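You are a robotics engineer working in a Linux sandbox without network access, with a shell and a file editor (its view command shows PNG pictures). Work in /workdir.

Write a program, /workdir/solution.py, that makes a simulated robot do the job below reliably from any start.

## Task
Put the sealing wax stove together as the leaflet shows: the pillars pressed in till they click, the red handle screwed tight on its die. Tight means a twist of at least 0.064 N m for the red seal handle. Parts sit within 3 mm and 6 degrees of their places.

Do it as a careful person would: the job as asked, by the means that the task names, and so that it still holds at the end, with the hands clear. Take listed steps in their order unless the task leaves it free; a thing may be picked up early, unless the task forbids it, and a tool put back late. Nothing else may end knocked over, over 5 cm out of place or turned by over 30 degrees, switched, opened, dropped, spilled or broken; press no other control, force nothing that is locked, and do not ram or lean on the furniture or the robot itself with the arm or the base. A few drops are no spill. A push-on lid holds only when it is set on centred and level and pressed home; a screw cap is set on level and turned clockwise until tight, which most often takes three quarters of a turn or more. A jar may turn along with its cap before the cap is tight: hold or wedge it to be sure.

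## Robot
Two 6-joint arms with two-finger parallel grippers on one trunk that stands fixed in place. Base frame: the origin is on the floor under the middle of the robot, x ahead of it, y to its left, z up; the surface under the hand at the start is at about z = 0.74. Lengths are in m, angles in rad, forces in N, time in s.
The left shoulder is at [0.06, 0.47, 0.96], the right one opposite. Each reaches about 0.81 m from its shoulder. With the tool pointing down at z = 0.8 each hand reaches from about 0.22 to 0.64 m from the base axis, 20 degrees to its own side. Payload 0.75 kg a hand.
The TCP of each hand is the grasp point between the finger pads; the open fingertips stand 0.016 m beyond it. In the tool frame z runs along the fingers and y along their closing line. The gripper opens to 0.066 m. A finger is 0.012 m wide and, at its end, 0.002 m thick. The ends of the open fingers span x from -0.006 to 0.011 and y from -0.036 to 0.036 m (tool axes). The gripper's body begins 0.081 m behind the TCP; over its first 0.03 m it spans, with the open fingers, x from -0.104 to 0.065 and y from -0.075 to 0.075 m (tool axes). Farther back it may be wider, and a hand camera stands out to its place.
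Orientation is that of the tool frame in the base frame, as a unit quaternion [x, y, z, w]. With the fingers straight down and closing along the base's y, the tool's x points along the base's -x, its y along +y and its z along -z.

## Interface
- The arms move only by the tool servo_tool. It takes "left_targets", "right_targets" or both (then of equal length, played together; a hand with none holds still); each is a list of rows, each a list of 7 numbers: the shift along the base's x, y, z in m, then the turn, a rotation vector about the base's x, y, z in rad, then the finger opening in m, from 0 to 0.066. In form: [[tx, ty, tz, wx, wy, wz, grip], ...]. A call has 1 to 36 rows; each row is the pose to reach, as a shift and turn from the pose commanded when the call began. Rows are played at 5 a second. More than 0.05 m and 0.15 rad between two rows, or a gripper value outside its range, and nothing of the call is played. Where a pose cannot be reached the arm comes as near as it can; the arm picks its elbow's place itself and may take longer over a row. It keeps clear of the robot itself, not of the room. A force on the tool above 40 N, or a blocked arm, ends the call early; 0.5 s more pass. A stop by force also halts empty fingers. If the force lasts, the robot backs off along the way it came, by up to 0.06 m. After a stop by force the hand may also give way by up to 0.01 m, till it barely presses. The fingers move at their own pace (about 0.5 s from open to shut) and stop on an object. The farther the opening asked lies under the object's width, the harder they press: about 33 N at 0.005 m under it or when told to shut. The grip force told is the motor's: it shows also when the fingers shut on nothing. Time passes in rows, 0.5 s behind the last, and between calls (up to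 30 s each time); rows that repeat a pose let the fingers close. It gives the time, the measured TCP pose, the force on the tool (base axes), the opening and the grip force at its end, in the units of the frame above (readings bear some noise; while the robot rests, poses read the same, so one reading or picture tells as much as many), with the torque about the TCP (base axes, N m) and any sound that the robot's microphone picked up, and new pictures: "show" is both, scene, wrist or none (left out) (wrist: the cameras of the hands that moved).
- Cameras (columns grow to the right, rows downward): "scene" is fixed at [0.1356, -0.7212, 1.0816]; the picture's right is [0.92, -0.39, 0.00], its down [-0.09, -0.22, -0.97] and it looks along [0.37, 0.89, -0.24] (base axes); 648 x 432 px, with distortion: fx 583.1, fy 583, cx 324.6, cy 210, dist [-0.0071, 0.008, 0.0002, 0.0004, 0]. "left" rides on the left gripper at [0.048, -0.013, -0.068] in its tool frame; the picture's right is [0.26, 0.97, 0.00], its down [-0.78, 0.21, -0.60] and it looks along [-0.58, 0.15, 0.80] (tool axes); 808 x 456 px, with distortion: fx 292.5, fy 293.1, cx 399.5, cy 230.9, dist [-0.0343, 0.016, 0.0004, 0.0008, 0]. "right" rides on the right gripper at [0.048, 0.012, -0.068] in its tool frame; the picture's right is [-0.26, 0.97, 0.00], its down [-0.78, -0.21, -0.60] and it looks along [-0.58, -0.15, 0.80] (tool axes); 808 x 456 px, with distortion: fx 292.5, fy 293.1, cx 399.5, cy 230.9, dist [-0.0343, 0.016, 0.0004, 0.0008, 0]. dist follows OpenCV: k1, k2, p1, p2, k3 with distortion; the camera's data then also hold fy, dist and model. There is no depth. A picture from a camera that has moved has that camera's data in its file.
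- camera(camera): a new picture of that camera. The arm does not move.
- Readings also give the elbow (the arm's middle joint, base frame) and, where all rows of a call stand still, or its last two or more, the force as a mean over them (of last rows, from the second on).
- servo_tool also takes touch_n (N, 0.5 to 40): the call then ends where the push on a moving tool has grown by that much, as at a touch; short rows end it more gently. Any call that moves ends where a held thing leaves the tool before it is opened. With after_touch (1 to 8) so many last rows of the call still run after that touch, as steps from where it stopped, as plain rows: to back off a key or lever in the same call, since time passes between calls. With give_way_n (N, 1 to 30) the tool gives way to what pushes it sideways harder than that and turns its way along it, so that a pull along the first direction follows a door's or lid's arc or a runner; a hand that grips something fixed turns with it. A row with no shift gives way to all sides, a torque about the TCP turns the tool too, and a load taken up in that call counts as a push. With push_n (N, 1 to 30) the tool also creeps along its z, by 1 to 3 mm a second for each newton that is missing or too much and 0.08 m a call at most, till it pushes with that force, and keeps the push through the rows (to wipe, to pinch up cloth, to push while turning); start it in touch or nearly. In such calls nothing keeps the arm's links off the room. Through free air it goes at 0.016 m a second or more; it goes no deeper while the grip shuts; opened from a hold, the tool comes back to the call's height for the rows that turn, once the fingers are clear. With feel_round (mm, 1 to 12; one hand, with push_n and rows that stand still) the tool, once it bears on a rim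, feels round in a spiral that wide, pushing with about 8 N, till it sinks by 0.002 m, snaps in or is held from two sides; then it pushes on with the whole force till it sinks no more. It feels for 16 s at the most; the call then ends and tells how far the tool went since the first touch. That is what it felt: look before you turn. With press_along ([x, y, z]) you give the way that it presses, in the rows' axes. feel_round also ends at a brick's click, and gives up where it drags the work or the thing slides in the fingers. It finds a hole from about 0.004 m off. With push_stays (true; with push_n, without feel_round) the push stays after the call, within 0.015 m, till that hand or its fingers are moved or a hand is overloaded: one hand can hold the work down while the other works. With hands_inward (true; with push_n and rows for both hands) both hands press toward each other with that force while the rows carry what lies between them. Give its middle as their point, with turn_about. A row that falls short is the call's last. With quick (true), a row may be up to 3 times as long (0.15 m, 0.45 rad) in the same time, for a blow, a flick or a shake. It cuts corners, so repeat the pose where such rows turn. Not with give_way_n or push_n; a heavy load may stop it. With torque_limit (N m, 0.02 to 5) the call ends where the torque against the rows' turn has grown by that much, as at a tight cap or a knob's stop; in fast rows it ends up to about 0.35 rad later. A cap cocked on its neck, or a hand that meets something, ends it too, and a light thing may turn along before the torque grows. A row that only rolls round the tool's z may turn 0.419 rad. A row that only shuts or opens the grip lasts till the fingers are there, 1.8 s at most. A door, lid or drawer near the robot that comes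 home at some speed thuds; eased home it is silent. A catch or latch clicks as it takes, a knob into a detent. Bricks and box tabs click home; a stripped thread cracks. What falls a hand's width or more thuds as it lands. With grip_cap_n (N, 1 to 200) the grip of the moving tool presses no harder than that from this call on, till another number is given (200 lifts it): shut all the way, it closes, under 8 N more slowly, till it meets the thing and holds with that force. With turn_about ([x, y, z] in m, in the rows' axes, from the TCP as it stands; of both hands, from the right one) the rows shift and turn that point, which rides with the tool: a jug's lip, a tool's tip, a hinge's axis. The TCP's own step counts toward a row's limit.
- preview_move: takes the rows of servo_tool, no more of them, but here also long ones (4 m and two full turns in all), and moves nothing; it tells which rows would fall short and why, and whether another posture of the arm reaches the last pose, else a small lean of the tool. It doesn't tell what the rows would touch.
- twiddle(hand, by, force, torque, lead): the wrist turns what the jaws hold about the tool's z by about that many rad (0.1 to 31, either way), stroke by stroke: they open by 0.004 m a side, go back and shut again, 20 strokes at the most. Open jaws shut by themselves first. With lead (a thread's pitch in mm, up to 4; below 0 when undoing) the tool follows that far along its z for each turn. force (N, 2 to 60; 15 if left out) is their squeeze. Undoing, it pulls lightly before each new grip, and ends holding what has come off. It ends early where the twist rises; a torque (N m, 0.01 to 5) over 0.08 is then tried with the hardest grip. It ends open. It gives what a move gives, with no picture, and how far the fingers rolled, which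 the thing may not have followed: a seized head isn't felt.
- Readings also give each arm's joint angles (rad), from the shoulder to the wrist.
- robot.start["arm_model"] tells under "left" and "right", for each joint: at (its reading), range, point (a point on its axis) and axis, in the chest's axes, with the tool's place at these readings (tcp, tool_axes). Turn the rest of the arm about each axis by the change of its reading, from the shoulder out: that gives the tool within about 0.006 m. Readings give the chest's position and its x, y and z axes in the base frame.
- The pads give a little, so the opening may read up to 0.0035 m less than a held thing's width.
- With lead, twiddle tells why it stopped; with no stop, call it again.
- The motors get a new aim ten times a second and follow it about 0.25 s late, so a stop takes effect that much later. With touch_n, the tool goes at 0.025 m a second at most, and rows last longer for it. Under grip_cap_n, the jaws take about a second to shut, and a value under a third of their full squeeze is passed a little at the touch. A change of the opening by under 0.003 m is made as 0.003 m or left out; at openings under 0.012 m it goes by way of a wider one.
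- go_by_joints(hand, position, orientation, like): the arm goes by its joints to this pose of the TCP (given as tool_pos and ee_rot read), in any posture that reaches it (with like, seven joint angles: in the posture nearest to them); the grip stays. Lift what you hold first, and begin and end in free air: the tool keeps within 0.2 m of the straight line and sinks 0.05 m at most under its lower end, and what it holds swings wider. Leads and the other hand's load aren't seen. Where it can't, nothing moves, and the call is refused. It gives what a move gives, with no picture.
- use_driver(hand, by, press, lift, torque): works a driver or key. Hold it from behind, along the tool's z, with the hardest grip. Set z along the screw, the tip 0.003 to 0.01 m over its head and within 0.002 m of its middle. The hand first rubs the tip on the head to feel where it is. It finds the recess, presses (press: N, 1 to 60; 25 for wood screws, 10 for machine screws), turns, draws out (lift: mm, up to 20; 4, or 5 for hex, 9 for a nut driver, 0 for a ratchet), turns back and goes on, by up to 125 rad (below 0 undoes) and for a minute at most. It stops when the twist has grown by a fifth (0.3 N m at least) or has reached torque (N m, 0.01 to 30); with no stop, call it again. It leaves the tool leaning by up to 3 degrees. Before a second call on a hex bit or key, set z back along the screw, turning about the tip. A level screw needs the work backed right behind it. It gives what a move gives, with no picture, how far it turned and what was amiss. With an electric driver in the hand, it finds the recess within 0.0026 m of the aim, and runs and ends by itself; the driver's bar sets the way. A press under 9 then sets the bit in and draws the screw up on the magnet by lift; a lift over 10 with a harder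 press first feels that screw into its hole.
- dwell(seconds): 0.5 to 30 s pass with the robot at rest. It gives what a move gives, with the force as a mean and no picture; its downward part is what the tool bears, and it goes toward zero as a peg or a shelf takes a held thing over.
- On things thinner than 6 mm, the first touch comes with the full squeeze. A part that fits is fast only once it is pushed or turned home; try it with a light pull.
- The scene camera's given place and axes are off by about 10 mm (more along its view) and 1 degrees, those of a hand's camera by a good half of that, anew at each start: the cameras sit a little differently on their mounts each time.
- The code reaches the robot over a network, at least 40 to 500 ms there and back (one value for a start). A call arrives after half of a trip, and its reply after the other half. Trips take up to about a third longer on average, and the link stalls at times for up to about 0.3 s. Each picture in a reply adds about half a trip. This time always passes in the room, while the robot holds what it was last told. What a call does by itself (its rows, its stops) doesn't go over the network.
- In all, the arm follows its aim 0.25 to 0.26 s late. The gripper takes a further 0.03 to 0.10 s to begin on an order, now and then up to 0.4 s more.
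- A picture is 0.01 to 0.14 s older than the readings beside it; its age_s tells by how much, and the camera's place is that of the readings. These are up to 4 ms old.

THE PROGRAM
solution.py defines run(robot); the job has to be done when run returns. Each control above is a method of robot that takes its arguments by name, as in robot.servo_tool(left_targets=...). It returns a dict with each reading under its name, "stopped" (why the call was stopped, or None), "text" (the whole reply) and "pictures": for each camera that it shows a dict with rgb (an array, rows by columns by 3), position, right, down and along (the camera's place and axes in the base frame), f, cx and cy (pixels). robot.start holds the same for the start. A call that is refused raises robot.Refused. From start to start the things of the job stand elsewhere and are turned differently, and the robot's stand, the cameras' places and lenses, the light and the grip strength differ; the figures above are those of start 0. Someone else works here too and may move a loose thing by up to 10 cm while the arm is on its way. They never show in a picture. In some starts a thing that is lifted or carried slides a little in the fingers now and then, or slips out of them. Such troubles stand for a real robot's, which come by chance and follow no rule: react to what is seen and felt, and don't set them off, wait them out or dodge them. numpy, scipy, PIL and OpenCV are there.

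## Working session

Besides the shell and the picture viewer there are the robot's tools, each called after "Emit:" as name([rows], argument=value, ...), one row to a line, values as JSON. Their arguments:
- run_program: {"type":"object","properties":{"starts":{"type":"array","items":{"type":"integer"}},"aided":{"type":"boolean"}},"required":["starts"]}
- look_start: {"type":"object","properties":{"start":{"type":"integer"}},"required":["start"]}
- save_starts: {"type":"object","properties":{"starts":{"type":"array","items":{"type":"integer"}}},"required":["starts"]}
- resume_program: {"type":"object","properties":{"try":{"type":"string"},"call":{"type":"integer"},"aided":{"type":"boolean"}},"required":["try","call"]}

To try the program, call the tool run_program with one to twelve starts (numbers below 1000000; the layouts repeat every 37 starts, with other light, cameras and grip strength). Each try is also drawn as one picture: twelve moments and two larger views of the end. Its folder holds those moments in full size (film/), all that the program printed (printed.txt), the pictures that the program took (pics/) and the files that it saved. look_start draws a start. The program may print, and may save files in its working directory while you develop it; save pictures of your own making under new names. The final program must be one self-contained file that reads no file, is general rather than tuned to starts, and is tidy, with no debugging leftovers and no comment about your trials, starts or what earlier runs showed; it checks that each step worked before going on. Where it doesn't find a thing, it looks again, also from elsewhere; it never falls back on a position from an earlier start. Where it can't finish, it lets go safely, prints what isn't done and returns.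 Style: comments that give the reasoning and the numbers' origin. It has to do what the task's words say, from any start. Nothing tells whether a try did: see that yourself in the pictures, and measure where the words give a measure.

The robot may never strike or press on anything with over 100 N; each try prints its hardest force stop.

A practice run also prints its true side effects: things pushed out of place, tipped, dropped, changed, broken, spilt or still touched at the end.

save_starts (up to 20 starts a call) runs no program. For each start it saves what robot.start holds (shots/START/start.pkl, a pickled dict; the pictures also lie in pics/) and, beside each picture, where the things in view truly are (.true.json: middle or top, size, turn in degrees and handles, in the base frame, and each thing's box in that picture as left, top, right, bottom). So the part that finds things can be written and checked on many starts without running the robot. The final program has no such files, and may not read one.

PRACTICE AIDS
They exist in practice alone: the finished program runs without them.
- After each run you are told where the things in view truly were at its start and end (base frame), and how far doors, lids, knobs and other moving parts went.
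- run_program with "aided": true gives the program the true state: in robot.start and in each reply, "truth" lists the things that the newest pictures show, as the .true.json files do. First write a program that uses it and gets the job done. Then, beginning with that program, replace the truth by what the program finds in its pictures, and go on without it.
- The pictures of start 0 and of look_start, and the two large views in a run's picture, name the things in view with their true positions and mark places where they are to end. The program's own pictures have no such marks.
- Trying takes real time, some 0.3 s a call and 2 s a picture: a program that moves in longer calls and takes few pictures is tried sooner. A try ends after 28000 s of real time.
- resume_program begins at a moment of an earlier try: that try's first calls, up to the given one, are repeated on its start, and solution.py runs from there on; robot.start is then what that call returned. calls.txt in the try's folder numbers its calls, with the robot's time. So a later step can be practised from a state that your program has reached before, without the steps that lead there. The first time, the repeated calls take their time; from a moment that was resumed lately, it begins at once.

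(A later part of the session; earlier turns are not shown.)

Emit:
run_program(starts=[0,4,12,15,17,19,22,24,26,30,33,35], aided=true)

```text
start 0: the program ran to its end; ended at 32 s after 15 calls; force stops 0; side effects: none; picture: runs/014_start0/film.png
truly, at the start (base frame, m): tea light middle [0.284, 0.318, 0.755], turned 158.0 degrees; copper hob plate middle [0.365, 0.19, 0.761], turned -90.0 degrees; wax melting spoon middle [0.576, -0.116, 0.753], turned 10.0 degrees; square brass seal die middle [0.327, -0.184, 0.76], turned 157.0 degrees; brass pillar middle [0.425, 0.29, 0.78], turned 90.0 degrees; brass pillar middle [0.425, 0.35, 0.78], turned 90.0 degrees; brass pillar middle [0.495, 0.29, 0.78], turned 90.0 degrees; brass pillar middle [0.495, 0.35, 0.78], turned 90.0 degrees; red seal handle middle [0.287, 0.041, 0.755], turned 129.0 degrees; wax project board middle [0.455, 0.1, 0.75], turned -90.0 degrees; walnut stove base middle [0.505, 0.08, 0.784], turned -90.0 degrees
truly, at the end (base frame, m): tea light middle [0.284, 0.318, 0.755], turned 158.0 degrees; copper hob plate middle [0.365, 0.19, 0.761], turned -90.0 degrees; wax melting spoon middle [0.576, -0.116, 0.753], turned 10.0 degrees; square brass seal die middle [0.327, -0.184, 0.76], turned 157.0 degrees; brass pillar middle [0.425, 0.29, 0.78], turned 90.0 degrees; brass pillar middle [0.425, 0.35, 0.78], turned 90.0 degrees; brass pillar middle [0.495, 0.29, 0.78], turned 90.0 degrees; brass pillar middle [0.495, 0.35, 0.78], turned 90.0 degrees; red seal handle middle [0.287, 0.041, 0.755], turned 129.0 degrees; wax project board middle [0.455, 0.1, 0.75], turned -90.0 degrees; walnut stove base middle [0.505, 0.08, 0.784], turned -90.0 degrees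; keepsake box middle [0.465, -0.635, 0.755], turned -90.0 degrees; folded red t-shirt middle [0.5, -0.637, 0.775], turned -89.0 degrees; folded green t-shirt middle [0.508, -0.636, 0.754], turned -91.0 degrees
1 move r t3.0 off [ 0.6  0.2 10.   1.3  0.5  0. ] F [7.4, 6.5, 1.8] g65.9 q [0.8 0.2 1.5 0.  1.5 0. ]
5 move l t8.6 off [ 0.3 -0.9  4.6 -0.7 -0.5 -0.1] F [3.1, -3.1, 1.3] g65.9 q [-0.6 -0.   1.8 -0.   1.4 -0. ]
8 scan 11.6s handle 1.68 OK d0.40 [-217.  -38.    8.]; die 1.53 OK d0.32 [-178. -263.    9.]; spoon 1.41 OK d0.39 [  27. -203.    7.]
8 scan 0.1s 
9 move r t20.7 off [-0.4  0.3 -0.7 -0.  -0.1  0.1] F [0.4, 0.6, -1.2] g65.9 q [ 0.5 -0.5  2.3  0.   1.2 -0. ]
10 move l t23.2 off [-0.9 -1.2 -0.2 -0.  -0.1 -0.2] F [-2.7, 3.5, -3.4] g65.9 q [-0.8  0.5  1.3 -0.   1.3  0. ]
11 look 255/0.84 inn [-1.3 -0.2  0.9 -0.1  0.1 -0. ] base 506/0.72 [-0.1 -0.1 -0.1  0.1 -0.   0.1]
11 scan 1.6s 
12 move l t27.5 off [ 1.4  1.2  0.9 -0.  -0.  -0. ] F [7.9, -0.4, -0.4] g65.9 q [-0.1  0.5  1.3 -0.   1.3  0.6]
13 look 127/0.93 inn [ 1.1 -1.3 -0.5  0.1 -0.   0.1] base 26/0.90 [-0.1 -0.1 -0.1  0.1 -0.   0.1]
13 scan 1.1s 
14 move l t31.6 off [-1.   1.4 -1.   0.   0.   0. ] F [1.3, 0.2, -2.7] g65.9 q [-0.4 -0.3  2.4 -0.   1.1 -0.6]
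15 look 194/0.84 inn [ 0.3 -0.1  0.7  0.1 -0.   0. ] base 0/0.00 [-0.1 -0.1 -0.1  0.1 -0.   0.1]
15 scan 4.3s tea light 1.86 OK d0.25 [-221.  237.    8.]
RESULT W [ 2.2 -1.2 -0.4 -0.1] leaf 0.74 looks 3 t 32 | tea  e1 tilt 11/15 spo  e1 tilt 8/8 die  e1 tilt 2/0 han  e1 tilt 91/92
--- step 0 call 15 t 31.6

start 4: the program ran to its end; ended at 26 s after 14 calls; force stops 0; side effects: none; picture: runs/014_start4/film.png
truly, at the start (base frame, m): tea light middle [0.493, 0.364, 0.757], turned 134.0 degrees; copper hob plate middle [0.415, 0.14, 0.761], turned -90.0 degrees; wax melting spoon middle [0.411, -0.126, 0.758], turned -80.0 degrees; square brass seal die middle [0.674, -0.262, 0.758], turned -17.0 degrees; brass pillar middle [0.475, 0.24, 0.78], turned 90.0 degrees; brass pillar middle [0.475, 0.3, 0.78], turned 90.0 degrees; brass pillar middle [0.545, 0.24, 0.78], turned 90.0 degrees; brass pillar middle [0.545, 0.3, 0.78], turned 90.0 degrees; red seal handle middle [0.719, -0.193, 0.752], turned 158.0 degrees; wax project board middle [0.505, 0.05, 0.75], turned -90.0 degrees; walnut stove base middle [0.555, 0.03, 0.784], turned -90.0 degrees
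truly, at the end (base frame, m): tea light middle [0.493, 0.364, 0.757], turned 134.0 degrees; copper hob plate middle [0.415, 0.14, 0.761], turned -90.0 degrees; wax melting spoon middle [0.411, -0.126, 0.758], turned -80.0 degrees; square brass seal die middle [0.674, -0.262, 0.758], turned -17.0 degrees; brass pillar middle [0.475, 0.24, 0.78], turned 90.0 degrees; brass pillar middle [0.475, 0.3, 0.78], turned 90.0 degrees; brass pillar middle [0.545, 0.24, 0.78], turned 90.0 degrees; brass pillar middle [0.545, 0.3, 0.78], turned 90.0 degrees; red seal handle middle [0.719, -0.193, 0.752], turned 158.0 degrees; walnut stove base middle [0.555, 0.03, 0.784], turned -90.0 degrees; wax project board middle [0.505, 0.05, 0.75], turned -90.0 degrees; wax stove leaflet middle [0.851, 0.015, 0.873], turned -92.0 degrees
1 move r t2.6 off [-0.3 -0.6  7.3  1.2  0.2 -0.1] F [2.0, 2.1, -0.2] g66.0 q [0.8 0.2 1.5 0.  1.4 0. ]
5 move l t6.7 off [ 1.2 -1.3  6.9 -1.2 -0.5 -0. ] F [0.1, -0.1, -2.6] g66.0 q [-0.6 -0.   1.8 -0.   1.4 -0. ]
8 scan 11.8s spoon 1.72 OK d0.36 [-152. -111.    6.]; die 0.75  d0.35 [-299. -124.    2.]
8 scan 2.9s tea light 1.32  d0.37 [-63. 334.  11.]; die 0.90  d0.37 [-57. 330.  11.]
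9 move r t16.8 off [-0.1 -0.3 -1.   0.1  0.   0.2] F [2.2, 0.1, 0.1] g66.0 q [ 0.6 -0.5  2.3 -0.1  1.2  0. ]
10 move l t19.0 off [ 0.1  0.8  1.3  0.2  0.1 -0.2] F [-3.2, 0.9, -0.6] g66.0 q [-0.3  0.4  1.7  0.   1.   0. ]
11 look 189/0.90 inn [ 2.1 -2.2 -0.2 -0.4 -0.3  0.1] base 7/0.82 [ 0.1 -0.3 -0.3 -0.1 -0.  -0.1]
11 scan 3.1s tea light 1.51 OK d0.18 [-62. 334.  10.]
12 move l t22.5 off [ 0.1 -0.  -1.3  0.2  0.1  0.1] F [2.3, -1.7, 0.1] g66.0 q [-0.6 -0.4  2.2  0.   1.2  0. ]
13 move r t25.5 off [-0.4  0.4  1.3 -0.2 -0.3 -0.2] F [-7.1, -4.4, -3.3] g66.0 q [ 0.5  0.7  1.1 -0.1  1.2  0.6]
14 look 217/0.94 inn [-2.6 -5.1 -1.6 -0.3  0.1 -0. ] base 61/0.96 [ 0.1  0.1  0.1  0.1 -0.  -0. ]
14 scan 1.1s die 1.69 OK d0.29 [ 118. -292.    6.]; handle 1.57 OK d0.31 [ 163. -224.    7.]
RESULT W [-5.   1.8 -1.9 -0.8] leaf 0.77 looks 2 t 26 | tea  e1 tilt 1/0 spo  e1 tilt 1/0 die  e1 tilt 20/23 han  e2 tilt 80/82
--- step 0 call 14 t 25.5

start 12: the program ran to its end; ended at 27 s after 13 calls; force stops 0; side effects: none; picture: runs/014_start12/film.png
truly, at the start (base frame, m): tea light middle [0.462, 0.377, 0.757], turned 81.0 degrees; copper hob plate middle [0.415, 0.14, 0.761], turned -90.0 degrees; wax melting spoon middle [0.394, -0.018, 0.754], turned -9.0 degrees; square brass seal die middle [0.477, -0.2, 0.76], turned 2.0 degrees; brass pillar middle [0.475, 0.24, 0.78], turned 90.0 degrees; brass pillar middle [0.475, 0.3, 0.78], turned 90.0 degrees; brass pillar middle [0.545, 0.24, 0.78], turned 90.0 degrees; brass pillar middle [0.545, 0.3, 0.78], turned 90.0 degrees; red seal handle middle [0.643, -0.115, 0.759], turned 1.0 degrees; wax project board middle [0.505, 0.05, 0.75], turned -90.0 degrees; walnut stove base middle [0.555, 0.03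, 0.784], turned -90.0 degrees
truly, at the end (base frame, m): tea light middle [0.462, 0.377, 0.757], turned 81.0 degrees; copper hob plate middle [0.415, 0.14, 0.761], turned -90.0 degrees; wax melting spoon middle [0.394, -0.018, 0.754], turned -9.0 degrees; square brass seal die middle [0.477, -0.2, 0.76], turned 2.0 degrees; brass pillar middle [0.475, 0.24, 0.78], turned 90.0 degrees; brass pillar middle [0.475, 0.3, 0.78], turned 90.0 degrees; brass pillar middle [0.545, 0.24, 0.78], turned 90.0 degrees; brass pillar middle [0.545, 0.3, 0.78], turned 90.0 degrees; red seal handle middle [0.643, -0.115, 0.759], turned 1.0 degrees; wax project board middle [0.505, 0.05, 0.75], turned -90.0 degrees; walnut stove base middle [0.555, 0.03, 0.784], turned -90.0 degrees
1 move r t2.6 off [ 1.2 -0.4  8.2  1.   0.6 -0.1] F [5.1, 4.3, 0.5] g66.0 q [0.8 0.2 1.5 0.  1.5 0. ]
5 move l t7.1 off [ 2.1 -0.6  7.2 -0.8 -0.6 -0. ] F [4.3, -1.8, 2.4] g66.0 q [-0.6 -0.   1.8 -0.   1.4 -0. ]
8 scan 14.2s die 1.58 OK d0.35 [ -78. -230.    9.]; handle 1.57 OK d0.46 [  90. -144.   11.]; spoon 1.52 cut  d0.37 [-205.  -39.    7.]; tea light 1.13 cut  d0.33 [-286. -149.    5.]; tea light 0.77  d0.36 [-209.  -47.   11.]
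8 scan 3.1s tea light 1.54 OK d0.37 [-93. 347.  11.]; spoon 0.89  d0.45 [-205.  -41.    6.]
9 move l t20.4 off [ 1.1 -1.3 -2.   0.1 -0.1 -0.1] F [4.7, -3.4, 0.7] g66.0 q [-0.5 -0.4  2.2  0.   1.3  0.1]
10 move r t22.9 off [ 0.1  1.3  0.5 -0.  -0.3  0.2] F [-1.2, -3.3, -1.6] g66.0 q [ 1.   0.8  1.1 -0.   1.3 -0. ]
11 look 194/0.79 inn [ 0.3  0.  -0.8 -0.   0.1  0. ] base 256/0.82 [ 0.9  0.5 -0.2 -0.1 -0.  -0. ]
11 scan 2.9s spoon 1.69 cut  d0.18 [-205.  -39.    6.]
12 move r t26.6 off [-1.9 -2.2  0.6 -0.1  0.  -0.1] F [-2.5, -6.2, -2.5] g66.0 q [ 1.1  0.5  1.6 -0.   1.2 -0. ]
13 look 270/0.83 inn [ 0.8 -0.5 -0.3  0.   0.1 -0.2] base 34/0.89 [ 0.9  0.5 -0.2 -0.1 -0.  -0. ]
13 scan 2.5s spoon 1.51 OK d0.24 [-204.  -39.    6.]
RESULT W [ 3.7 -4.2 -0.6 -0.4] leaf 0.70 looks 2 t 27 | tea  e1 tilt 2/0 spo  e2 tilt 6/6 die  e1 tilt 1/0 han  e2 tilt 80/81
--- step 0 call 13 t 26.6

start 15: the program ran to its end; ended at 25 s after 14 calls; force stops 0; side effects: none; picture: runs/014_start15/film.png
truly, at the start (base frame, m): tea light middle [0.32, 0.031, 0.757], turned 145.0 degrees; copper hob plate middle [0.365, 0.14, 0.761], turned -90.0 degrees; wax melting spoon middle [0.314, -0.165, 0.75], turned -34.0 degrees; square brass seal die middle [0.442, -0.175, 0.76], turned 32.0 degrees; brass pillar middle [0.425, 0.24, 0.78], turned 90.0 degrees; brass pillar middle [0.425, 0.3, 0.78], turned 90.0 degrees; brass pillar middle [0.495, 0.24, 0.78], turned 90.0 degrees; brass pillar middle [0.495, 0.3, 0.78], turned 90.0 degrees; red seal handle middle [0.63, -0.228, 0.755], turned 26.0 degrees; walnut stove base middle [0.505, 0.03, 0.784], turned -90.0 degrees; wax project board middle [0.455, 0.05, 0.75], turned -90.0 degrees; wax stove leaflet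 middle [0.743, 0.082, 0.873], turned -91.0 degrees
truly, at the end (base frame, m): tea light middle [0.32, 0.031, 0.757], turned 145.0 degrees; copper hob plate middle [0.365, 0.14, 0.761], turned -90.0 degrees; wax melting spoon middle [0.314, -0.165, 0.75], turned -34.0 degrees; square brass seal die middle [0.442, -0.175, 0.76], turned 32.0 degrees; brass pillar middle [0.425, 0.24, 0.78], turned 90.0 degrees; brass pillar middle [0.425, 0.3, 0.78], turned 90.0 degrees; brass pillar middle [0.495, 0.24, 0.78], turned 90.0 degrees; brass pillar middle [0.495, 0.3, 0.78], turned 90.0 degrees; red seal handle middle [0.63, -0.228, 0.755], turned 26.0 degrees; wax project board middle [0.455, 0.05, 0.75], turned -90.0 degrees; walnut stove base middle [0.505, 0.03, 0.784], turned -90.0 degrees
1 move r t2.4 off [ 0.3  1.3  9.5  1.1  0.1 -0. ] F [4.4, 4.8, 2.9] g66.0 q [0.8 0.2 1.5 0.  1.5 0. ]
5 move l t6.8 off [ 1.6 -1.9  6.9 -1.1 -0.5 -0.1] F [0.9, -1.1, -1.1] g66.0 q [-0.6 -0.   1.8 -0.   1.4 -0. ]
8 scan 9.1s die 1.54 OK d0.36 [ -63. -205.    9.]; tea light 1.47 OK d0.40 [-185.    1.   11.]
8 scan 3.6s spoon 1.32 cut  d0.53 [-230. -165.    8.]
9 move l t15.8 off [-0.5 -0.5 -0.7  0.   0.2 -0. ] F [1.7, -0.7, -0.4] g66.0 q [-0.5 -0.5  2.3 -0.   1.3  0. ]
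10 move r t18.0 off [-1.4 -0.6 -2.2 -0.1  0.2  0.3] F [0.4, 0.6, -3.2] g66.0 q [ 1.   0.3  1.9  0.   0.9 -0. ]
11 look 307/0.88 inn [-0.2 -1.6  0.3 -0.   0.  -0.1] base 452/0.78 [ 0.7  0.4 -0.1 -0.1  0.  -0. ]
11 scan 4.5s spoon 1.68 OK d0.19 [-228. -169.   -1.]
12 move r t22.6 off [ 0.6  0.4  0.2  0.  -0.   0.1] F [0.3, 1.6, -1.7] g66.0 q [ 0.5 -0.5  2.3  0.   1.3 -0.1]
13 move l t24.6 off [ 0.8 -0.9 -0.3  0.1  0.   0.2] F [3.9, -1.6, -0.1] g66.0 q [-0.4 -0.3  2.3 -0.   1.1  0.5]
14 look 214/0.87 inn [ 0.4 -0.1 -0.1  0.   0.  -0. ] base 373/0.75 [ 0.2 -0.3 -0.2 -0.   0.   0. ]
14 scan 0.3s handle 1.41 OK d0.79 [ 129. -264.    6.]
RESULT W [ 6.4 -0.4  0.4  0.4] leaf 0.68 looks 2 t 25 | tea  e1 tilt 3/0 spo  e1 tilt 1/2 die  e1 tilt 2/0 han  e8 tilt 90/92
--- step 0 call 14 t 24.6

start 17: the program ran to its end; ended at 22 s after 11 calls; force stops 0; side effects: none; picture: runs/014_start17/film.png
truly, at the start (base frame, m): tea light middle [0.352, 0.045, 0.757], turned -175.0 degrees; copper hob plate middle [0.415, 0.14, 0.761], turned -90.0 degrees; wax melting spoon middle [0.465, -0.067, 0.754], turned 99.0 degrees; square brass seal die middle [0.521, -0.146, 0.76], turned -63.0 degrees; brass pillar middle [0.475, 0.24, 0.78], turned 90.0 degrees; brass pillar middle [0.475, 0.3, 0.78], turned 90.0 degrees; brass pillar middle [0.545, 0.24, 0.78], turned 90.0 degrees; brass pillar middle [0.545, 0.3, 0.78], turned 90.0 degrees; red seal handle middle [0.64, -0.235, 0.759], turned -140.0 degrees; wax project board middle [0.505, 0.05, 0.75], turned -90.0 degrees; walnut stove base middle [0.555, 0.03, 0.784], turned -90.0 degrees
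truly, at the end (base frame, m): tea light middle [0.352, 0.045, 0.757], turned -175.0 degrees; copper hob plate middle [0.415, 0.14, 0.761], turned -90.0 degrees; wax melting spoon middle [0.465, -0.067, 0.754], turned 99.0 degrees; square brass seal die middle [0.521, -0.146, 0.76], turned -63.0 degrees; brass pillar middle [0.475, 0.24, 0.78], turned 90.0 degrees; brass pillar middle [0.475, 0.3, 0.78], turned 90.0 degrees; brass pillar middle [0.545, 0.3, 0.78], turned 90.0 degrees; red seal handle middle [0.64, -0.235, 0.759], turned -140.0 degrees; wax project board middle [0.505, 0.05, 0.75], turned -90.0 degrees; walnut stove base middle [0.555, 0.03, 0.784], turned -90.0 degrees
1 move r t2.5 off [-0.2  0.2  7.5  1.2  0.1 -0.1] F [-0.4, 0.3, -1.5] g66.0 q [0.8 0.2 1.5 0.  1.4 0. ]
5 move l t7.5 off [ 0.3 -1.   6.1 -1.  -0.2  0.2] F [0.6, -0.7, -1.4] g66.0 q [-0.6 -0.   1.8 -0.   1.4 -0. ]
8 scan 13.5s spoon 1.65 OK d0.36 [ -82. -141.    6.]; die 1.56 OK d0.37 [ -34. -177.   11.]
8 scan 1.4s tea light 1.38  d0.39 [-203.   16.   11.]
9 move r t18.5 off [ 0.2  0.7 -2.1 -0.1  0.   0.1] F [3.6, 1.7, -0.1] g66.0 q [ 0.6 -0.5  2.3 -0.   1.2 -0. ]
10 move l t21.3 off [-0.9 -0.8  0.2  0.  -0.  -0.2] F [-2.1, 5.6, -1.6] g66.0 q [-1.   0.6  1.3  0.   1.2  0. ]
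11 look 220/0.75 inn [-4.5 -0.  -0.1 -0.1 -0.1 -0. ] base 204/0.95 [ 0.3  0.4 -0.1  0.  -0.   0.1]
11 scan 2.1s tea light 1.52 OK d0.18 [-203.   15.   11.]; handle 1.45 OK d0.54 [ 123. -298.    8.]
RESULT W [-1.4 -2.6 -1.2 -0.8] leaf 0.55 looks 1 t 21 | tea  e1 tilt 4/0 spo  e1 tilt 6/6 die  e2 tilt 8/0 han  e51 tilt 78/83
--- step 0 call 11 t 21.3

start 19: the program ran to its end; ended at 22 s after 11 calls; force stops 0; side effects: none; picture: runs/014_start19/film.png
truly, at the start (base frame, m): tea light middle [0.363, 0.427, 0.757], turned -107.0 degrees; copper hob plate middle [0.365, 0.19, 0.761], turned -90.0 degrees; wax melting spoon middle [0.431, -0.155, 0.754], turned 83.0 degrees; square brass seal die middle [0.277, -0.073, 0.753], turned -89.0 degrees; brass pillar middle [0.425, 0.29, 0.78], turned 90.0 degrees; brass pillar middle [0.425, 0.35, 0.78], turned 90.0 degrees; brass pillar middle [0.495, 0.29, 0.78], turned 90.0 degrees; brass pillar middle [0.495, 0.35, 0.78], turned 90.0 degrees; red seal handle middle [0.628, -0.127, 0.755], turned -12.0 degrees; walnut stove base middle [0.505, 0.08, 0.784], turned -90.0 degrees; wax project board middle [0.455, 0.1, 0.75], turned -90.0 degrees; wax stove leaflet middle [0.771, 0.19, 0.873], turned -84.0 degrees
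truly, at the end (base frame, m): tea light middle [0.363, 0.427, 0.757], turned -107.0 degrees; copper hob plate middle [0.365, 0.19, 0.761], turned -90.0 degrees; wax melting spoon middle [0.431, -0.155, 0.754], turned 83.0 degrees; square brass seal die middle [0.277, -0.073, 0.753], turned -89.0 degrees; brass pillar middle [0.425, 0.29, 0.78], turned 90.0 degrees; brass pillar middle [0.425, 0.35, 0.78], turned 90.0 degrees; brass pillar middle [0.495, 0.29, 0.78], turned 90.0 degrees; brass pillar middle [0.495, 0.35, 0.78], turned 90.0 degrees; red seal handle middle [0.628, -0.127, 0.755], turned -12.0 degrees; walnut stove base middle [0.505, 0.08, 0.784], turned -90.0 degrees; wax project board middle [0.455, 0.1, 0.75], turned -90.0 degrees; wax stove leaflet middle [0.771, 0.19, 0.873], turned -84.0 degrees
1 move r t2.7 off [ 0.8  1.4  9.9  1.2 -0.  -0. ] F [1.2, -0.1, -2.4] g65.9 q [0.8 0.2 1.4 0.  1.5 0. ]
5 move l t7.7 off [ 1.   0.1  7.4 -0.9 -0.6  0. ] F [5.7, -2.8, 1.6] g65.9 q [-0.6 -0.   1.8 -0.   1.4 -0. ]
8 scan 15.0s spoon 1.72 OK d0.33 [ -79. -280.    6.]; die 1.47 OK d0.35 [-228. -153.    2.]; handle 1.25 cut  d0.43 [ 114. -208.   13.]; tea light 0.76 cut  d0.41 [  88. -216.   14.]
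8 scan 1.3s tea light 1.45 OK d0.35 [-142.  346.   10.]
9 move l t18.8 off [ 0.1 -0.3 -0.1  0.   0.1  0.2] F [1.6, -1.1, -0.8] g65.9 q [-0.6 -0.5  2.3  0.   1.3  0. ]
10 move r t21.6 off [ 1.8 -1.3 -0.5 -0.1  0.   0. ] F [11.5, 6.8, 0.5] g65.9 q [ 0.6  0.9  0.9 -0.   1.1  0.1]
11 look 103/0.91 inn [ 0.2 -8.6 -1.1 -0.7 -0.3 -0.2] base 85/0.96 [ 0.5 -0.   0.1 -0.   0.1 -0.1]
11 scan 1.5s handle 1.64 OK d0.19 [ 124. -207.    7.]
RESULT W [ 3.6 -6.5 -0.5 -1.7] leaf 0.67 looks 1 t 22 | tea  e1 tilt 3/0 spo  e1 tilt 6/6 die  e1 tilt 1/0 han  e1 tilt 92/92
--- step 0 call 11 t 21.6

start 22: the program ran to its end; ended at 20 s after 11 calls; force stops 0; side effects: none; picture: runs/014_start22/film.png
truly, at the start (base frame, m): tea light middle [0.495, 0.168, 0.757], turned -78.0 degrees; copper hob plate middle [0.365, 0.14, 0.761], turned -90.0 degrees; wax melting spoon middle [0.338, -0.147, 0.754], turned 77.0 degrees; square brass seal die middle [0.405, -0.06, 0.76], turned -102.0 degrees; brass pillar middle [0.425, 0.24, 0.78], turned 90.0 degrees; brass pillar middle [0.425, 0.3, 0.78], turned 90.0 degrees; brass pillar middle [0.495, 0.24, 0.78], turned 90.0 degrees; brass pillar middle [0.495, 0.3, 0.78], turned 90.0 degrees; red seal handle middle [0.665, -0.155, 0.752], turned -145.0 degrees; wax project board middle [0.455, 0.05, 0.75], turned -90.0 degrees; walnut stove base middle [0.505, 0.03, 0.784], turned -90.0 degrees
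truly, at the end (base frame, m): tea light middle [0.495, 0.168, 0.757], turned -78.0 degrees; copper hob plate middle [0.365, 0.14, 0.761], turned -90.0 degrees; wax melting spoon middle [0.338, -0.147, 0.754], turned 77.0 degrees; square brass seal die middle [0.405, -0.06, 0.76], turned -102.0 degrees; brass pillar middle [0.425, 0.24, 0.78], turned 90.0 degrees; brass pillar middle [0.425, 0.3, 0.78], turned 90.0 degrees; brass pillar middle [0.495, 0.24, 0.78], turned 90.0 degrees; brass pillar middle [0.495, 0.3, 0.78], turned 90.0 degrees; red seal handle middle [0.665, -0.155, 0.752], turned -145.0 degrees; walnut stove base middle [0.505, 0.03, 0.784], turned -90.0 degrees; wax project board middle [0.455, 0.05, 0.75], turned -90.0 degrees
1 move r t2.6 off [0.2 0.4 8.6 1.1 0.3 0.1] F [3.2, 2.8, 0.1] g66.0 q [0.8 0.2 1.4 0.  1.5 0. ]
5 move l t7.4 off [-0.2 -0.2  6.1 -1.1  0.  -0.1] F [-0.8, 0.1, -3.5] g66.0 q [-0.6 -0.   1.8 -0.   1.4 -0. ]
8 scan 8.8s die 1.63 OK d0.36 [-100.  -90.    9.]; handle 1.34  d0.47 [ 158. -185.    7.]; tea light 1.07  d0.32 [-174. -218.   11.]; tea light 0.97 cut  d0.47 [ 160. -200.    8.]; tea light 0.81  d0.41 [-276.   17.    7.]
8 scan 4.6s handle 1.50 OK d0.65 [ 161. -187.    5.]; tea light 1.42 OK d0.38 [-10. 138.  11.]
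9 move l t17.5 off [-0.1 -0.  -1.2  0.1  0.   0. ] F [2.2, -1.4, -1.1] g66.0 q [-0.5 -0.5  2.3 -0.1  1.2  0.1]
10 move r t19.5 off [-1.  -0.7 -0.2 -0.2  0.2 -0.1] F [-1.9, -1.8, -1.7] g66.0 q [ 0.8  0.3  1.9  0.   0.9 -0. ]
11 look 155/0.92 inn [ 0.2 -0.6 -0.4  0.   0.  -0.1] base 516/0.83 [ 0.1  0.   0.  -0.1  0.2 -0.1]
11 scan 3.8s spoon 1.73 OK d0.18 [-176. -221.    6.]
RESULT W [-0.5  1.8 -1.9 -0.1] leaf 0.71 looks 1 t 20 | tea  e1 tilt 2/0 spo  e1 tilt 6/6 die  e1 tilt 1/0 han  e2 tilt 84/83
--- step 0 call 11 t 19.5

start 24: the program ran to its end; ended at 40 s after 18 calls; force stops 0; side effects: none; picture: runs/014_start24/film.png
truly, at the start (base frame, m): tea light middle [0.28, 0.277, 0.754], turned -78.0 degrees; copper hob plate middle [0.365, 0.14, 0.761], turned -90.0 degrees; wax melting spoon middle [0.31, -0.107, 0.75], turned 10.0 degrees; square brass seal die middle [0.384, -0.003, 0.76], turned 91.0 degrees; brass pillar middle [0.425, 0.24, 0.78], turned 90.0 degrees; brass pillar middle [0.425, 0.3, 0.78], turned 90.0 degrees; brass pillar middle [0.495, 0.24, 0.78], turned 90.0 degrees; brass pillar middle [0.495, 0.3, 0.78], turned 90.0 degrees; red seal handle middle [0.616, -0.134, 0.757], turned -25.0 degrees; walnut stove base middle [0.505, 0.03, 0.784], turned -90.0 degrees; wax project board middle [0.455, 0.05, 0.75], turned -90.0 degrees
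truly, at the end (base frame, m): tea light middle [0.28, 0.277, 0.754], turned -78.0 degrees; copper hob plate middle [0.365, 0.14, 0.761], turned -90.0 degrees; wax melting spoon middle [0.31, -0.107, 0.75], turned 10.0 degrees; square brass seal die middle [0.384, -0.003, 0.76], turned 91.0 degrees; brass pillar middle [0.425, 0.24, 0.78], turned 90.0 degrees; brass pillar middle [0.425, 0.3, 0.78], turned 90.0 degrees; brass pillar middle [0.495, 0.24, 0.78], turned 90.0 degrees; brass pillar middle [0.495, 0.3, 0.78], turned 90.0 degrees; red seal handle middle [0.616, -0.134, 0.757], turned -25.0 degrees; wax project board middle [0.455, 0.05, 0.75], turned -90.0 degrees; walnut stove base middle [0.505, 0.03, 0.784], turned -90.0 degrees
1 move r t2.7 off [0.6 1.2 9.3 1.2 0.1 0.1] F [1.8, 1.0, -0.3] g66.1 q [0.8 0.2 1.4 0.  1.5 0. ]
5 move l t7.9 off [ 0.6 -0.6  6.4 -0.8 -0.5  0. ] F [3.9, -2.5, 1.0] g66.1 q [-0.6 -0.   1.8 -0.   1.4 -0. ]
8 scan 10.4s die 1.65 cut  d0.38 [-121.  -33.    9.]; handle 1.58 OK d0.44 [ 111. -164.   10.]; tea light 1.02 cut  d0.37 [-127.  -35.   20.]; tea light 0.71  d0.42 [-276.   16.    7.]
8 scan 0.7s 
9 move l t18.6 off [-0.2 -0.2 -0.8  0.1 -0.   0. ] F [0.7, -0.8, 1.6] g66.1 q [-0.5 -0.4  2.2 -0.   1.3  0. ]
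10 move r t21.2 off [-0.5  0.8 -0.4  0.1 -0.3  0.2] F [6.9, 12.0, -0.8] g66.1 q [ 1.   0.8  1.  -0.   1.3  0. ]
11 look 119/0.93 inn [ 3.3  1.   1.1  0.2 -0.  -0.1] base 449/0.85 [ 0.5 -0.1  0.7 -0.2 -0.   0.1]
11 scan 2.5s die 1.71 OK d0.18 [-121.  -33.    9.]
12 move r t25.7 off [-0.5 -0.5 -0.6 -0.1  0.1  0. ] F [2.2, 2.5, -1.4] g66.1 q [ 0.9 -0.1  2.2 -0.   1.1  0.6]
13 look 169/0.85 inn [ 0.9  1.2  0.3  0.3  0.1 -0.1] base 93/0.85 [ 0.   0.1 -0.1 -0.   0.1 -0. ]
13 scan 7.7s spoon 0.99  d0.29 [-239. -144.   -1.]; tea light 0.77  d0.30 [-277. -101.   12.]; tea light 0.76  d0.28 [-245. -152.    5.]; tea light 0.71  d0.24 [-270. -314.    4.]
14 move r t31.4 off [ 0.1  0.1  0.4 -0.   0.   0.1] F [-1.2, -0.4, -2.8] g66.1 q [ 1.1  0.2  1.9 -0.   1.   0. ]
15 look 363/0.83 inn [ 0.3  0.4 -0.1  0.2 -0.  -0. ] base 335/0.74 [ 1.5  0.9 -0.9  0.   0.   0. ]
15 scan 9.3s spoon 1.69 OK d0.23 [-239. -144.   -1.]; tea light 1.11  d0.50 [-225.  247.    7.]; tea light 0.82 cut  d0.21 [-306. -176.    4.]
16 move r t37.5 off [ 0.3 -0.2  0.2 -0.   0.1  0.1] F [-3.3, -1.9, -2.3] g66.1 q [ 0.5 -0.5  2.3 -0.   1.2 -0. ]
17 move l t39.7 off [-0.2 -1.2  0.5 -0.   0.   0.2] F [1.8, -1.8, -1.2] g66.1 q [-0.7  0.   2.3 -0.   0.8  0. ]
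18 look 176/0.83 inn [ 1.2  1.1 -0.5  0.1  0.2 -0.2] base 412/0.71 [ 0.6 -0.4 -0.5  0.   0.1 -0. ]
18 scan 1.5s tea light 1.48 OK d0.18 [-226.  246.    5.]
RESULT W [ 1.3  4.  -2.1 -0.3] leaf 0.56 looks 4 t 40 | tea  e2 tilt 6/13 spo  e1 tilt 1/2 die  e1 tilt 2/0 han  e1 tilt 74/75
--- step 0 call 18 t 39.7

start 26: the program ran to its end; ended at 35 s after 16 calls; force stops 0; side effects: none; picture: runs/014_start26/film.png
truly, at the start (base frame, m): tea light middle [0.291, 0.334, 0.757], turned -40.0 degrees; copper hob plate middle [0.365, 0.19, 0.761], turned -90.0 degrees; wax melting spoon middle [0.385, -0.147, 0.758], turned 40.0 degrees; square brass seal die middle [0.543, -0.26, 0.753], turned 75.0 degrees; brass pillar middle [0.425, 0.29, 0.78], turned 90.0 degrees; brass pillar middle [0.425, 0.35, 0.78], turned 90.0 degrees; brass pillar middle [0.495, 0.29, 0.78], turned 90.0 degrees; brass pillar middle [0.495, 0.35, 0.78], turned 90.0 degrees; red seal handle middle [0.369, 0.015, 0.759], turned 53.0 degrees; wax project board middle [0.455, 0.1, 0.75], turned -90.0 degrees; walnut stove base middle [0.505, 0.08, 0.784], turned -90.0 degrees; wax stove leaflet middle [0.757, 0.065, 0.873], turned -87.0 degrees
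truly, at the end (base frame, m): tea light middle [0.291, 0.334, 0.757], turned -40.0 degrees; copper hob plate middle [0.365, 0.19, 0.761], turned -90.0 degrees; wax melting spoon middle [0.385, -0.147, 0.758], turned 40.0 degrees; square brass seal die middle [0.543, -0.26, 0.753], turned 75.0 degrees; brass pillar middle [0.425, 0.29, 0.78], turned 90.0 degrees; brass pillar middle [0.425, 0.35, 0.78], turned 90.0 degrees; brass pillar middle [0.495, 0.35, 0.78], turned 90.0 degrees; red seal handle middle [0.369, 0.015, 0.759], turned 53.0 degrees; wax project board middle [0.455, 0.1, 0.75], turned -90.0 degrees; walnut stove base middle [0.505, 0.08, 0.784], turned -90.0 degrees; keepsake box middle [0.465, -0.635, 0.755], turned -90.0 degrees; folded red t-shirt middle [0.5, -0.637, 0.775], turned -89.0 degrees; folded green t-shirt middle [0.508, -0.636, 0.754], turned -91.0 degrees
1 move r t2.7 off [ 1.9  1.6 10.7  1.5  0.3  0.1] F [1.9, 2.4, -0.8] g65.9 q [0.8 0.2 1.4 0.  1.5 0. ]
5 move l t8.1 off [ 0.3 -2.3  5.  -0.8 -0.5 -0.1] F [3.1, -1.8, 1.0] g65.9 q [-0.6 -0.   1.8 -0.   1.4 -0. ]
8 scan 10.6s die 1.68 OK d0.39 [  37. -340.    4.]; tea light 1.17  d0.31 [-150. -256.   11.]
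8 scan 2.2s handle 1.21 cut  d0.41 [-138.  -56.   14.]; tea light 0.88 cut  d0.42 [-144.  -72.   20.]
9 move l t18.6 off [ 1.2 -1.  -0.5 -0.   0.2 -0.2] F [5.5, -2.5, 0.6] g65.9 q [-0.5 -0.4  2.2 -0.   1.2  0. ]
10 move r t20.9 off [-1.1 -0.7 -1.5 -0.1 -0.1 -0. ] F [4.4, 3.9, -2.2] g65.9 q [ 0.8  0.3  1.8 -0.   1.   0. ]
11 look 180/0.85 inn [-0.8  0.1  0.1 -0.  -0.1  0.1] base 500/0.82 [-0.1  0.2  0.1 -0.   0.1  0. ]
11 scan 5.7s spoon 1.55 OK d0.18 [-153. -256.    6.]
12 move r t26.4 off [ 0.4  0.5  1.9  0.2 -0.1  0.2] F [4.2, 6.9, 0.0] g65.9 q [ 1.   0.8  1.1 -0.   1.2 -0. ]
13 look 132/0.90 inn [ 1.2  0.2  1.   0.  -0.1 -0.1] base 422/0.84 [ 0.1 -0.1  0.1 -0.1  0.1 -0.1]
13 scan 1.2s handle 1.61 OK d0.18 [-136.  -65.   12.]
14 move r t31.8 off [-0.3  2.3 -1.1  0.   0.   0.2] F [-1.9, 0.2, -1.2] g65.9 q [ 0.6 -0.5  2.3 -0.   1.2 -0. ]
15 move l t34.4 off [-0.3 -1.2 -1.8  0.2  0.   0. ] F [2.2, -1.2, -1.2] g65.9 q [-0.4 -0.3  2.4 -0.   1.1 -0.6]
16 look 199/0.85 inn [ 1.5  0.2  0.2 -0.   0.1  0.1] base 0/0.00 [ 0.1 -0.1  0.1 -0.1  0.1 -0.1]
16 scan 1.2s tea light 1.77 OK d0.24 [-215.  254.    8.]
RESULT W [-2.7  0.5 -1.5 -0.3] leaf 0.74 looks 3 t 34 | tea  e2 tilt 12/23 spo  e1 tilt 1/0 die  e2 tilt 7/0 han  e1 tilt 83/83
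--- step 0 call 16 t 34.4

start 30: the program ran to its end; ended at 27 s after 14 calls; force stops 0; side effects: none; picture: runs/014_start30/film.png
truly, at the start (base frame, m): tea light middle [0.492, 0.351, 0.757], turned -52.0 degrees; copper hob plate middle [0.365, 0.14, 0.761], turned -90.0 degrees; wax melting spoon middle [0.506, -0.281, 0.754], turned 175.0 degrees; square brass seal die middle [0.446, -0.177, 0.76], turned -31.0 degrees; brass pillar middle [0.425, 0.24, 0.78], turned 90.0 degrees; brass pillar middle [0.425, 0.3, 0.78], turned 90.0 degrees; brass pillar middle [0.495, 0.24, 0.78], turned 90.0 degrees; brass pillar middle [0.495, 0.3, 0.78], turned 90.0 degrees; red seal handle middle [0.623, -0.103, 0.757], turned 2.0 degrees; wax project board middle [0.455, 0.05, 0.75], turned -90.0 degrees; walnut stove base middle [0.505, 0.03, 0.784], turned -90.0 degrees
truly, at the end (base frame, m): tea light middle [0.492, 0.351, 0.757], turned -52.0 degrees; copper hob plate middle [0.365, 0.14, 0.761], turned -90.0 degrees; wax melting spoon middle [0.506, -0.281, 0.754], turned 175.0 degrees; square brass seal die middle [0.446, -0.177, 0.76], turned -31.0 degrees; brass pillar middle [0.425, 0.24, 0.78], turned 90.0 degrees; brass pillar middle [0.425, 0.3, 0.78], turned 90.0 degrees; brass pillar middle [0.495, 0.24, 0.78], turned 90.0 degrees; brass pillar middle [0.495, 0.3, 0.78], turned 90.0 degrees; red seal handle middle [0.623, -0.103, 0.757], turned 2.0 degrees; wax project board middle [0.455, 0.05, 0.75], turned -90.0 degrees; walnut stove base middle [0.505, 0.03, 0.784], turned -90.0 degrees
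1 move r t2.4 off [ 1.8  1.3  7.   1.3  0.1 -0.1] F [9.9, 8.6, 2.8] g66.0 q [0.8 0.2 1.5 0.  1.4 0. ]
5 move l t6.6 off [ 1.5 -2.   6.3 -1.1 -0.3 -0. ] F [8.4, -5.7, 3.7] g66.0 q [-0.6 -0.   1.8 -0.   1.4 -0. ]
8 scan 13.6s die 1.60 OK d0.34 [ -59. -207.    9.]; spoon 1.46 OK d0.41 [  47. -316.    6.]; handle 1.39  d0.45 [ 121. -134.   10.]; tea light 0.85  d0.44 [ 101. -138.   13.]; tea light 0.72  d0.40 [-276.   16.    6.]
8 scan 1.6s tea light 1.40  d0.36 [-14. 321.  11.]
9 move l t16.8 off [ 0.4 -2.4 -0.5 -0.1  0.1 -0. ] F [2.7, -0.5, 0.3] g66.0 q [-0.5 -0.5  2.3 -0.   1.2  0. ]
10 move r t19.4 off [ 1.9  0.4  1.1  0.1 -0.1 -0.2] F [11.6, 6.1, -0.3] g66.0 q [ 0.6  0.8  1.   0.   0.9 -0. ]
11 look 254/0.94 inn [-1.3  0.  -0.9 -0.   0.3 -0.1] base 186/0.96 [ 0.8 -4.2 -0.6 -0.2  0.2 -0.2]
11 scan 1.0s handle 1.33 OK d0.18 [ 120. -139.   11.]
12 move r t23.9 off [-1.4 -0.6 -3.1 -0.3  0.2  0.4] F [-0.5, 1.6, -2.3] g66.0 q [ 0.5 -0.4  2.3  0.   1.3 -0.1]
13 move l t26.5 off [-0.6  2.3  1.3  0.1 -0.3  0.2] F [-4.9, 1.1, -1.8] g66.0 q [-0.3  0.4  1.7 -0.   1.1  0. ]
14 look 181/0.90 inn [ 0.5 -0.6  0.4 -0.2  0.1  0.1] base 9/0.99 [ 0.8 -4.2 -0.6 -0.2  0.2 -0.2]
14 scan 0.4s tea light 1.47 OK d0.18 [-12. 321.  11.]
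RESULT W [ 4.5 -1.3  0.   0.3] leaf 0.76 looks 2 t 26 | tea  e1 tilt 3/0 spo  e1 tilt 6/6 die  e1 tilt 1/0 han  e6 tilt 80/75
--- step 0 call 14 t 26.5

start 33: the program ran to its end; ended at 50 s after 20 calls; force stops 0; side effects: none; picture: runs/014_start33/film.png
truly, at the start (base frame, m): tea light middle [0.429, 0.07, 0.757], turned -135.0 degrees; copper hob plate middle [0.465, 0.19, 0.761], turned -90.0 degrees; wax melting spoon middle [0.565, -0.099, 0.754], turned 116.0 degrees; square brass seal die middle [0.478, -0.081, 0.76], turned 11.0 degrees; brass pillar middle [0.525, 0.29, 0.78], turned 90.0 degrees; brass pillar middle [0.525, 0.35, 0.78], turned 90.0 degrees; brass pillar middle [0.595, 0.29, 0.78], turned 90.0 degrees; brass pillar middle [0.595, 0.35, 0.78], turned 90.0 degrees; red seal handle middle [0.69, -0.213, 0.759], turned 37.0 degrees; wax project board middle [0.555, 0.1, 0.75], turned -90.0 degrees; walnut stove base middle [0.605, 0.08, 0.784], turned -90.0 degrees
truly, at the end (base frame, m): tea light middle [0.429, 0.07, 0.757], turned -135.0 degrees; copper hob plate middle [0.465, 0.19, 0.761], turned -90.0 degrees; wax melting spoon middle [0.565, -0.099, 0.754], turned 116.0 degrees; square brass seal die middle [0.478, -0.081, 0.76], turned 11.0 degrees; brass pillar middle [0.525, 0.29, 0.78], turned 90.0 degrees; brass pillar middle [0.525, 0.35, 0.78], turned 90.0 degrees; brass pillar middle [0.595, 0.29, 0.78], turned 90.0 degrees; brass pillar middle [0.595, 0.35, 0.78], turned 90.0 degrees; red seal handle middle [0.69, -0.213, 0.759], turned 37.0 degrees; wax project board middle [0.555, 0.1, 0.75], turned -90.0 degrees; walnut stove base middle [0.605, 0.08, 0.784], turned -90.0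 degrees
1 move r t2.6 off [0.6 1.3 8.  1.1 0.1 0.1] F [4.1, 4.5, 0.2] g66.0 q [0.8 0.2 1.5 0.  1.4 0. ]
5 move l t9.8 off [ 2.4  0.9  4.   0.1 -0.9 -0.1] F [2.9, -1.6, -0.5] g66.0 q [-0.6 -0.   1.8  0.   1.4 -0. ]
8 scan 12.1s die 1.56 OK d0.38 [-127. -161.   10.]; spoon 1.49 OK d0.43 [ -19. -220.    7.]; tea light 0.97  d0.36 [-272. -109.   13.]; tea light 0.94 cut  d0.33 [-280. -296.    4.]; tea light 0.84 cut  d0.34 [-331. -194.   13.]
8 scan 0.6s tea light 1.01  d0.32 [-275.  263.   13.]; tea light 0.77  d0.39 [-277.  -13.   12.]
9 move l t22.2 off [ 0.3  1.  -0.9  0.2  0.1 -0.1] F [3.3, 0.0, 0.2] g66.0 q [-0.6 -0.4  2.2  0.1  1.3  0. ]
10 move r t24.7 off [-0.8 -0.1  0.1  0.  -0.1  0.1] F [0.6, 2.9, -0.1] g66.0 q [ 1.   0.7  1.3 -0.   1.2  0. ]
11 look 299/0.83 inn [-0.2  1.7 -0.5  0.2 -0.1  0.1] base 229/0.79 [ 1.5  1.  -0.8 -0.1  0.2 -0.2]
11 scan 2.0s tea light 1.34  d0.26 [-176.  -10.   11.]; tea light 1.10 cut  d0.18 [-349. -124.    4.]; tea light 0.89 cut  d0.18 [-277. -189.   14.]; tea light 0.75 cut  d0.23 [-285.  -17.    3.]
12 move r t30.0 off [-0.8  0.1  0.9  0.2 -0.1 -0. ] F [-2.6, -3.0, -1.9] g66.0 q [ 0.8  0.3  2.  -0.   0.9  0. ]
13 look 155/0.82 inn [-1.1 -0.5 -0.4 -0.  -0.1  0.2] base 334/0.69 [ 1.2  0.7 -0.5  0.   0.1 -0. ]
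13 scan 2.1s tea light 0.89 cut  d0.18 [-364. -270.    4.]
14 move r t35.0 off [-2.   0.4 -0.5 -0.1  0.1  0.1] F [-0.9, -0.3, -0.2] g66.0 q [ 1.   0.5  1.6 -0.   1.3  0. ]
15 look 157/0.94 inn [ 0.   0.1 -0.2  0.  -0.   0. ] base 44/0.87 [ 1.2  0.7 -0.5  0.   0.1 -0. ]
15 scan 1.4s tea light 1.39  d0.33 [-175.  -11.   11.]; tea light 0.73  d0.19 [-383. -195.    3.]
16 move r t40.2 off [ 0.7  1.1 -0.2 -0.1 -0.3  0.1] F [1.7, 0.2, -0.5] g66.0 q [ 0.6 -0.4  2.2 -0.   1.3  0. ]
17 move l t42.5 off [-1.2  0.6 -0.5  0.2  0.1  0.3] F [-3.6, 1.8, -3.9] g66.0 q [-0.5  0.   2.3  0.1  0.9 -0. ]
18 look 162/0.81 inn [ 0.  -1.3  0.1 -0.2  0.1  0.1] base 332/0.83 [ 1.3 -0.4 -0.8  0.   0.2  0. ]
18 scan 2.8s tea light 1.17 cut  d0.18 [-355.  205.   12.]
19 move l t49.0 off [-0.7 -0.   2.2 -0.  -0.  -0.2] F [-8.0, 7.6, -2.6] g66.0 q [-0.9  0.8  1.1  0.1  1.3 -0. ]
20 look 171/0.82 inn [ 2.2  1.7 -0.3 -0.  -0.2  0.2] base 260/0.96 [ 0.1 -0.   0.   0.1 -0.   0. ]
20 scan 1.3s handle 1.69 OK d0.48 [  85. -292.   12.]; tea light 1.64 OK d0.18 [-176.  -10.   10.]
RESULT W [ 0.7 -1.  -1.2 -0. ] leaf 0.56 looks 5 t 49 | tea  e1 tilt 0/0 spo  e2 tilt 7/6 die  e1 tilt 3/0 han  e1 tilt 83/83
--- step 0 call 20 t 49.0

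start 35: the program ran to its end; ended at 39 s after 18 calls; force stops 0; side effects: none; picture: runs/014_start35/film.png
truly, at the start (base frame, m): tea light middle [0.458, 0.398, 0.756], turned -166.0 degrees; copper hob plate middle [0.365, 0.14, 0.761], turned -90.0 degrees; wax melting spoon middle [0.329, -0.2, 0.75], turned 0.0 degrees; square brass seal die middle [0.628, -0.182, 0.757], turned -12.0 degrees; brass pillar middle [0.425, 0.24, 0.78], turned 90.0 degrees; brass pillar middle [0.425, 0.3, 0.78], turned 90.0 degrees; brass pillar middle [0.495, 0.24, 0.78], turned 90.0 degrees; brass pillar middle [0.495, 0.3, 0.78], turned 90.0 degrees; red seal handle middle [0.305, -0.035, 0.759], turned 157.0 degrees; wax project board middle [0.455, 0.05, 0.75], turned -90.0 degrees; walnut stove base middle [0.505, 0.03, 0.784], turned -90.0 degrees
truly, at the end (base frame, m): tea light middle [0.458, 0.398, 0.756], turned -166.0 degrees; copper hob plate middle [0.365, 0.14, 0.761], turned -90.0 degrees; wax melting spoon middle [0.329, -0.2, 0.75], turned 0.0 degrees; square brass seal die middle [0.628, -0.182, 0.757], turned -12.0 degrees; brass pillar middle [0.425, 0.24, 0.78], turned 90.0 degrees; brass pillar middle [0.425, 0.3, 0.78], turned 90.0 degrees; brass pillar middle [0.495, 0.24, 0.78], turned 90.0 degrees; brass pillar middle [0.495, 0.3, 0.78], turned 90.0 degrees; red seal handle middle [0.305, -0.035, 0.759], turned 157.0 degrees; walnut stove base middle [0.505, 0.03, 0.784], turned -90.0 degrees; wax project board middle [0.455, 0.05, 0.75], turned -90.0 degrees
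1 move r t2.8 off [ 0.1  0.  10.3  1.2  0.5  0.2] F [-1.5, -1.0, -4.2] g65.9 q [0.8 0.2 1.5 0.  1.5 0. ]
5 move l t8.1 off [ 0.7  0.8  4.4 -0.8 -0.3 -0. ] F [2.4, -0.2, -0.4] g65.9 q [-0.6 -0.   1.8 -0.   1.4 -0. ]
8 scan 11.3s handle 1.81 OK d0.36 [-200.  -64.   14.]
8 scan 1.0s die 1.13  d0.37 [-41. 375.   5.]; tea light 0.96  d0.37 [-48. 372.   8.]; tea light 0.80 cut  d0.57 [-166. -227.   20.]
9 move r t19.4 off [-0.4  0.5  1.7  0.1 -0.   0.2] F [0.7, 1.0, 0.4] g65.9 q [ 0.5 -0.5  2.3  0.   1.3 -0. ]
10 move l t22.0 off [-1.3  1.  -1.7  0.   0.2  0.3] F [-5.1, 1.7, -1.7] g65.9 q [-0.2  0.3  1.8  0.   1.   0. ]
11 look 109/0.83 inn [ 0.4 -0.7 -0.1 -0.2 -0.1  0.1] base 0/0.00 [-0.3 -0.2 -0.1 -0.1 -0.  -0.1]
11 scan 1.2s tea light 1.22 OK d0.17 [-45. 372.  11.]
12 move l t27.2 off [-0.1  1.1  0.6  0.2 -0.1 -0.2] F [-5.9, 5.8, -3.5] g65.9 q [-0.8  0.6  1.2  0.   1.4  0.6]
13 look 224/0.84 inn [0.1 0.3 0.  0.1 0.  0.1] base 572/0.76 [ 0.  -0.1 -0.1  0.1  0.   0. ]
13 scan 1.4s die 1.40 OK d0.48 [ 122. -213.    5.]
14 move l t32.9 off [ 1.3 -1.5  0.4 -0.2 -0.2  0. ] F [3.0, -2.0, 1.0] g65.9 q [-0.6 -0.3  2.3  0.   1.1 -0.6]
15 look 215/0.89 inn [0.7 0.2 0.7 0.  0.  0. ] base 0/0.00 [ 0.  -0.1 -0.1  0.1  0.   0. ]
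15 scan 0.1s 
16 move l t35.9 off [ 0.7  0.7  1.2 -0.  -0.1  0.1] F [0.4, 0.1, -3.4] g65.9 q [-0.5 -0.5  2.3  0.   1.3  0. ]
17 move r t38.0 off [ 0.1 -1.2 -0.5 -0.1 -0.2  0.1] F [0.3, 0.0, -1.2] g65.9 q [ 0.7 -0.1  2.2  0.   1.1  0. ]
18 look 134/0.82 inn [-0.5 -0.5  0.7 -0.1 -0.2  0.1] base 360/0.75 [-0.1  0.1 -0.5 -0.1  0.2  0. ]
18 scan 0.8s spoon 1.53 OK d0.27 [-221. -230.   -1.]
RESULT W [ 7.9 -3.1  0.7 -0.3] leaf 0.70 looks 4 t 38 | tea  e5 tilt 12/18 spo  e0 tilt 2/2 die  e1 tilt 16/19 han  e2 tilt 81/82
--- step 0 call 18 t 38.0
```

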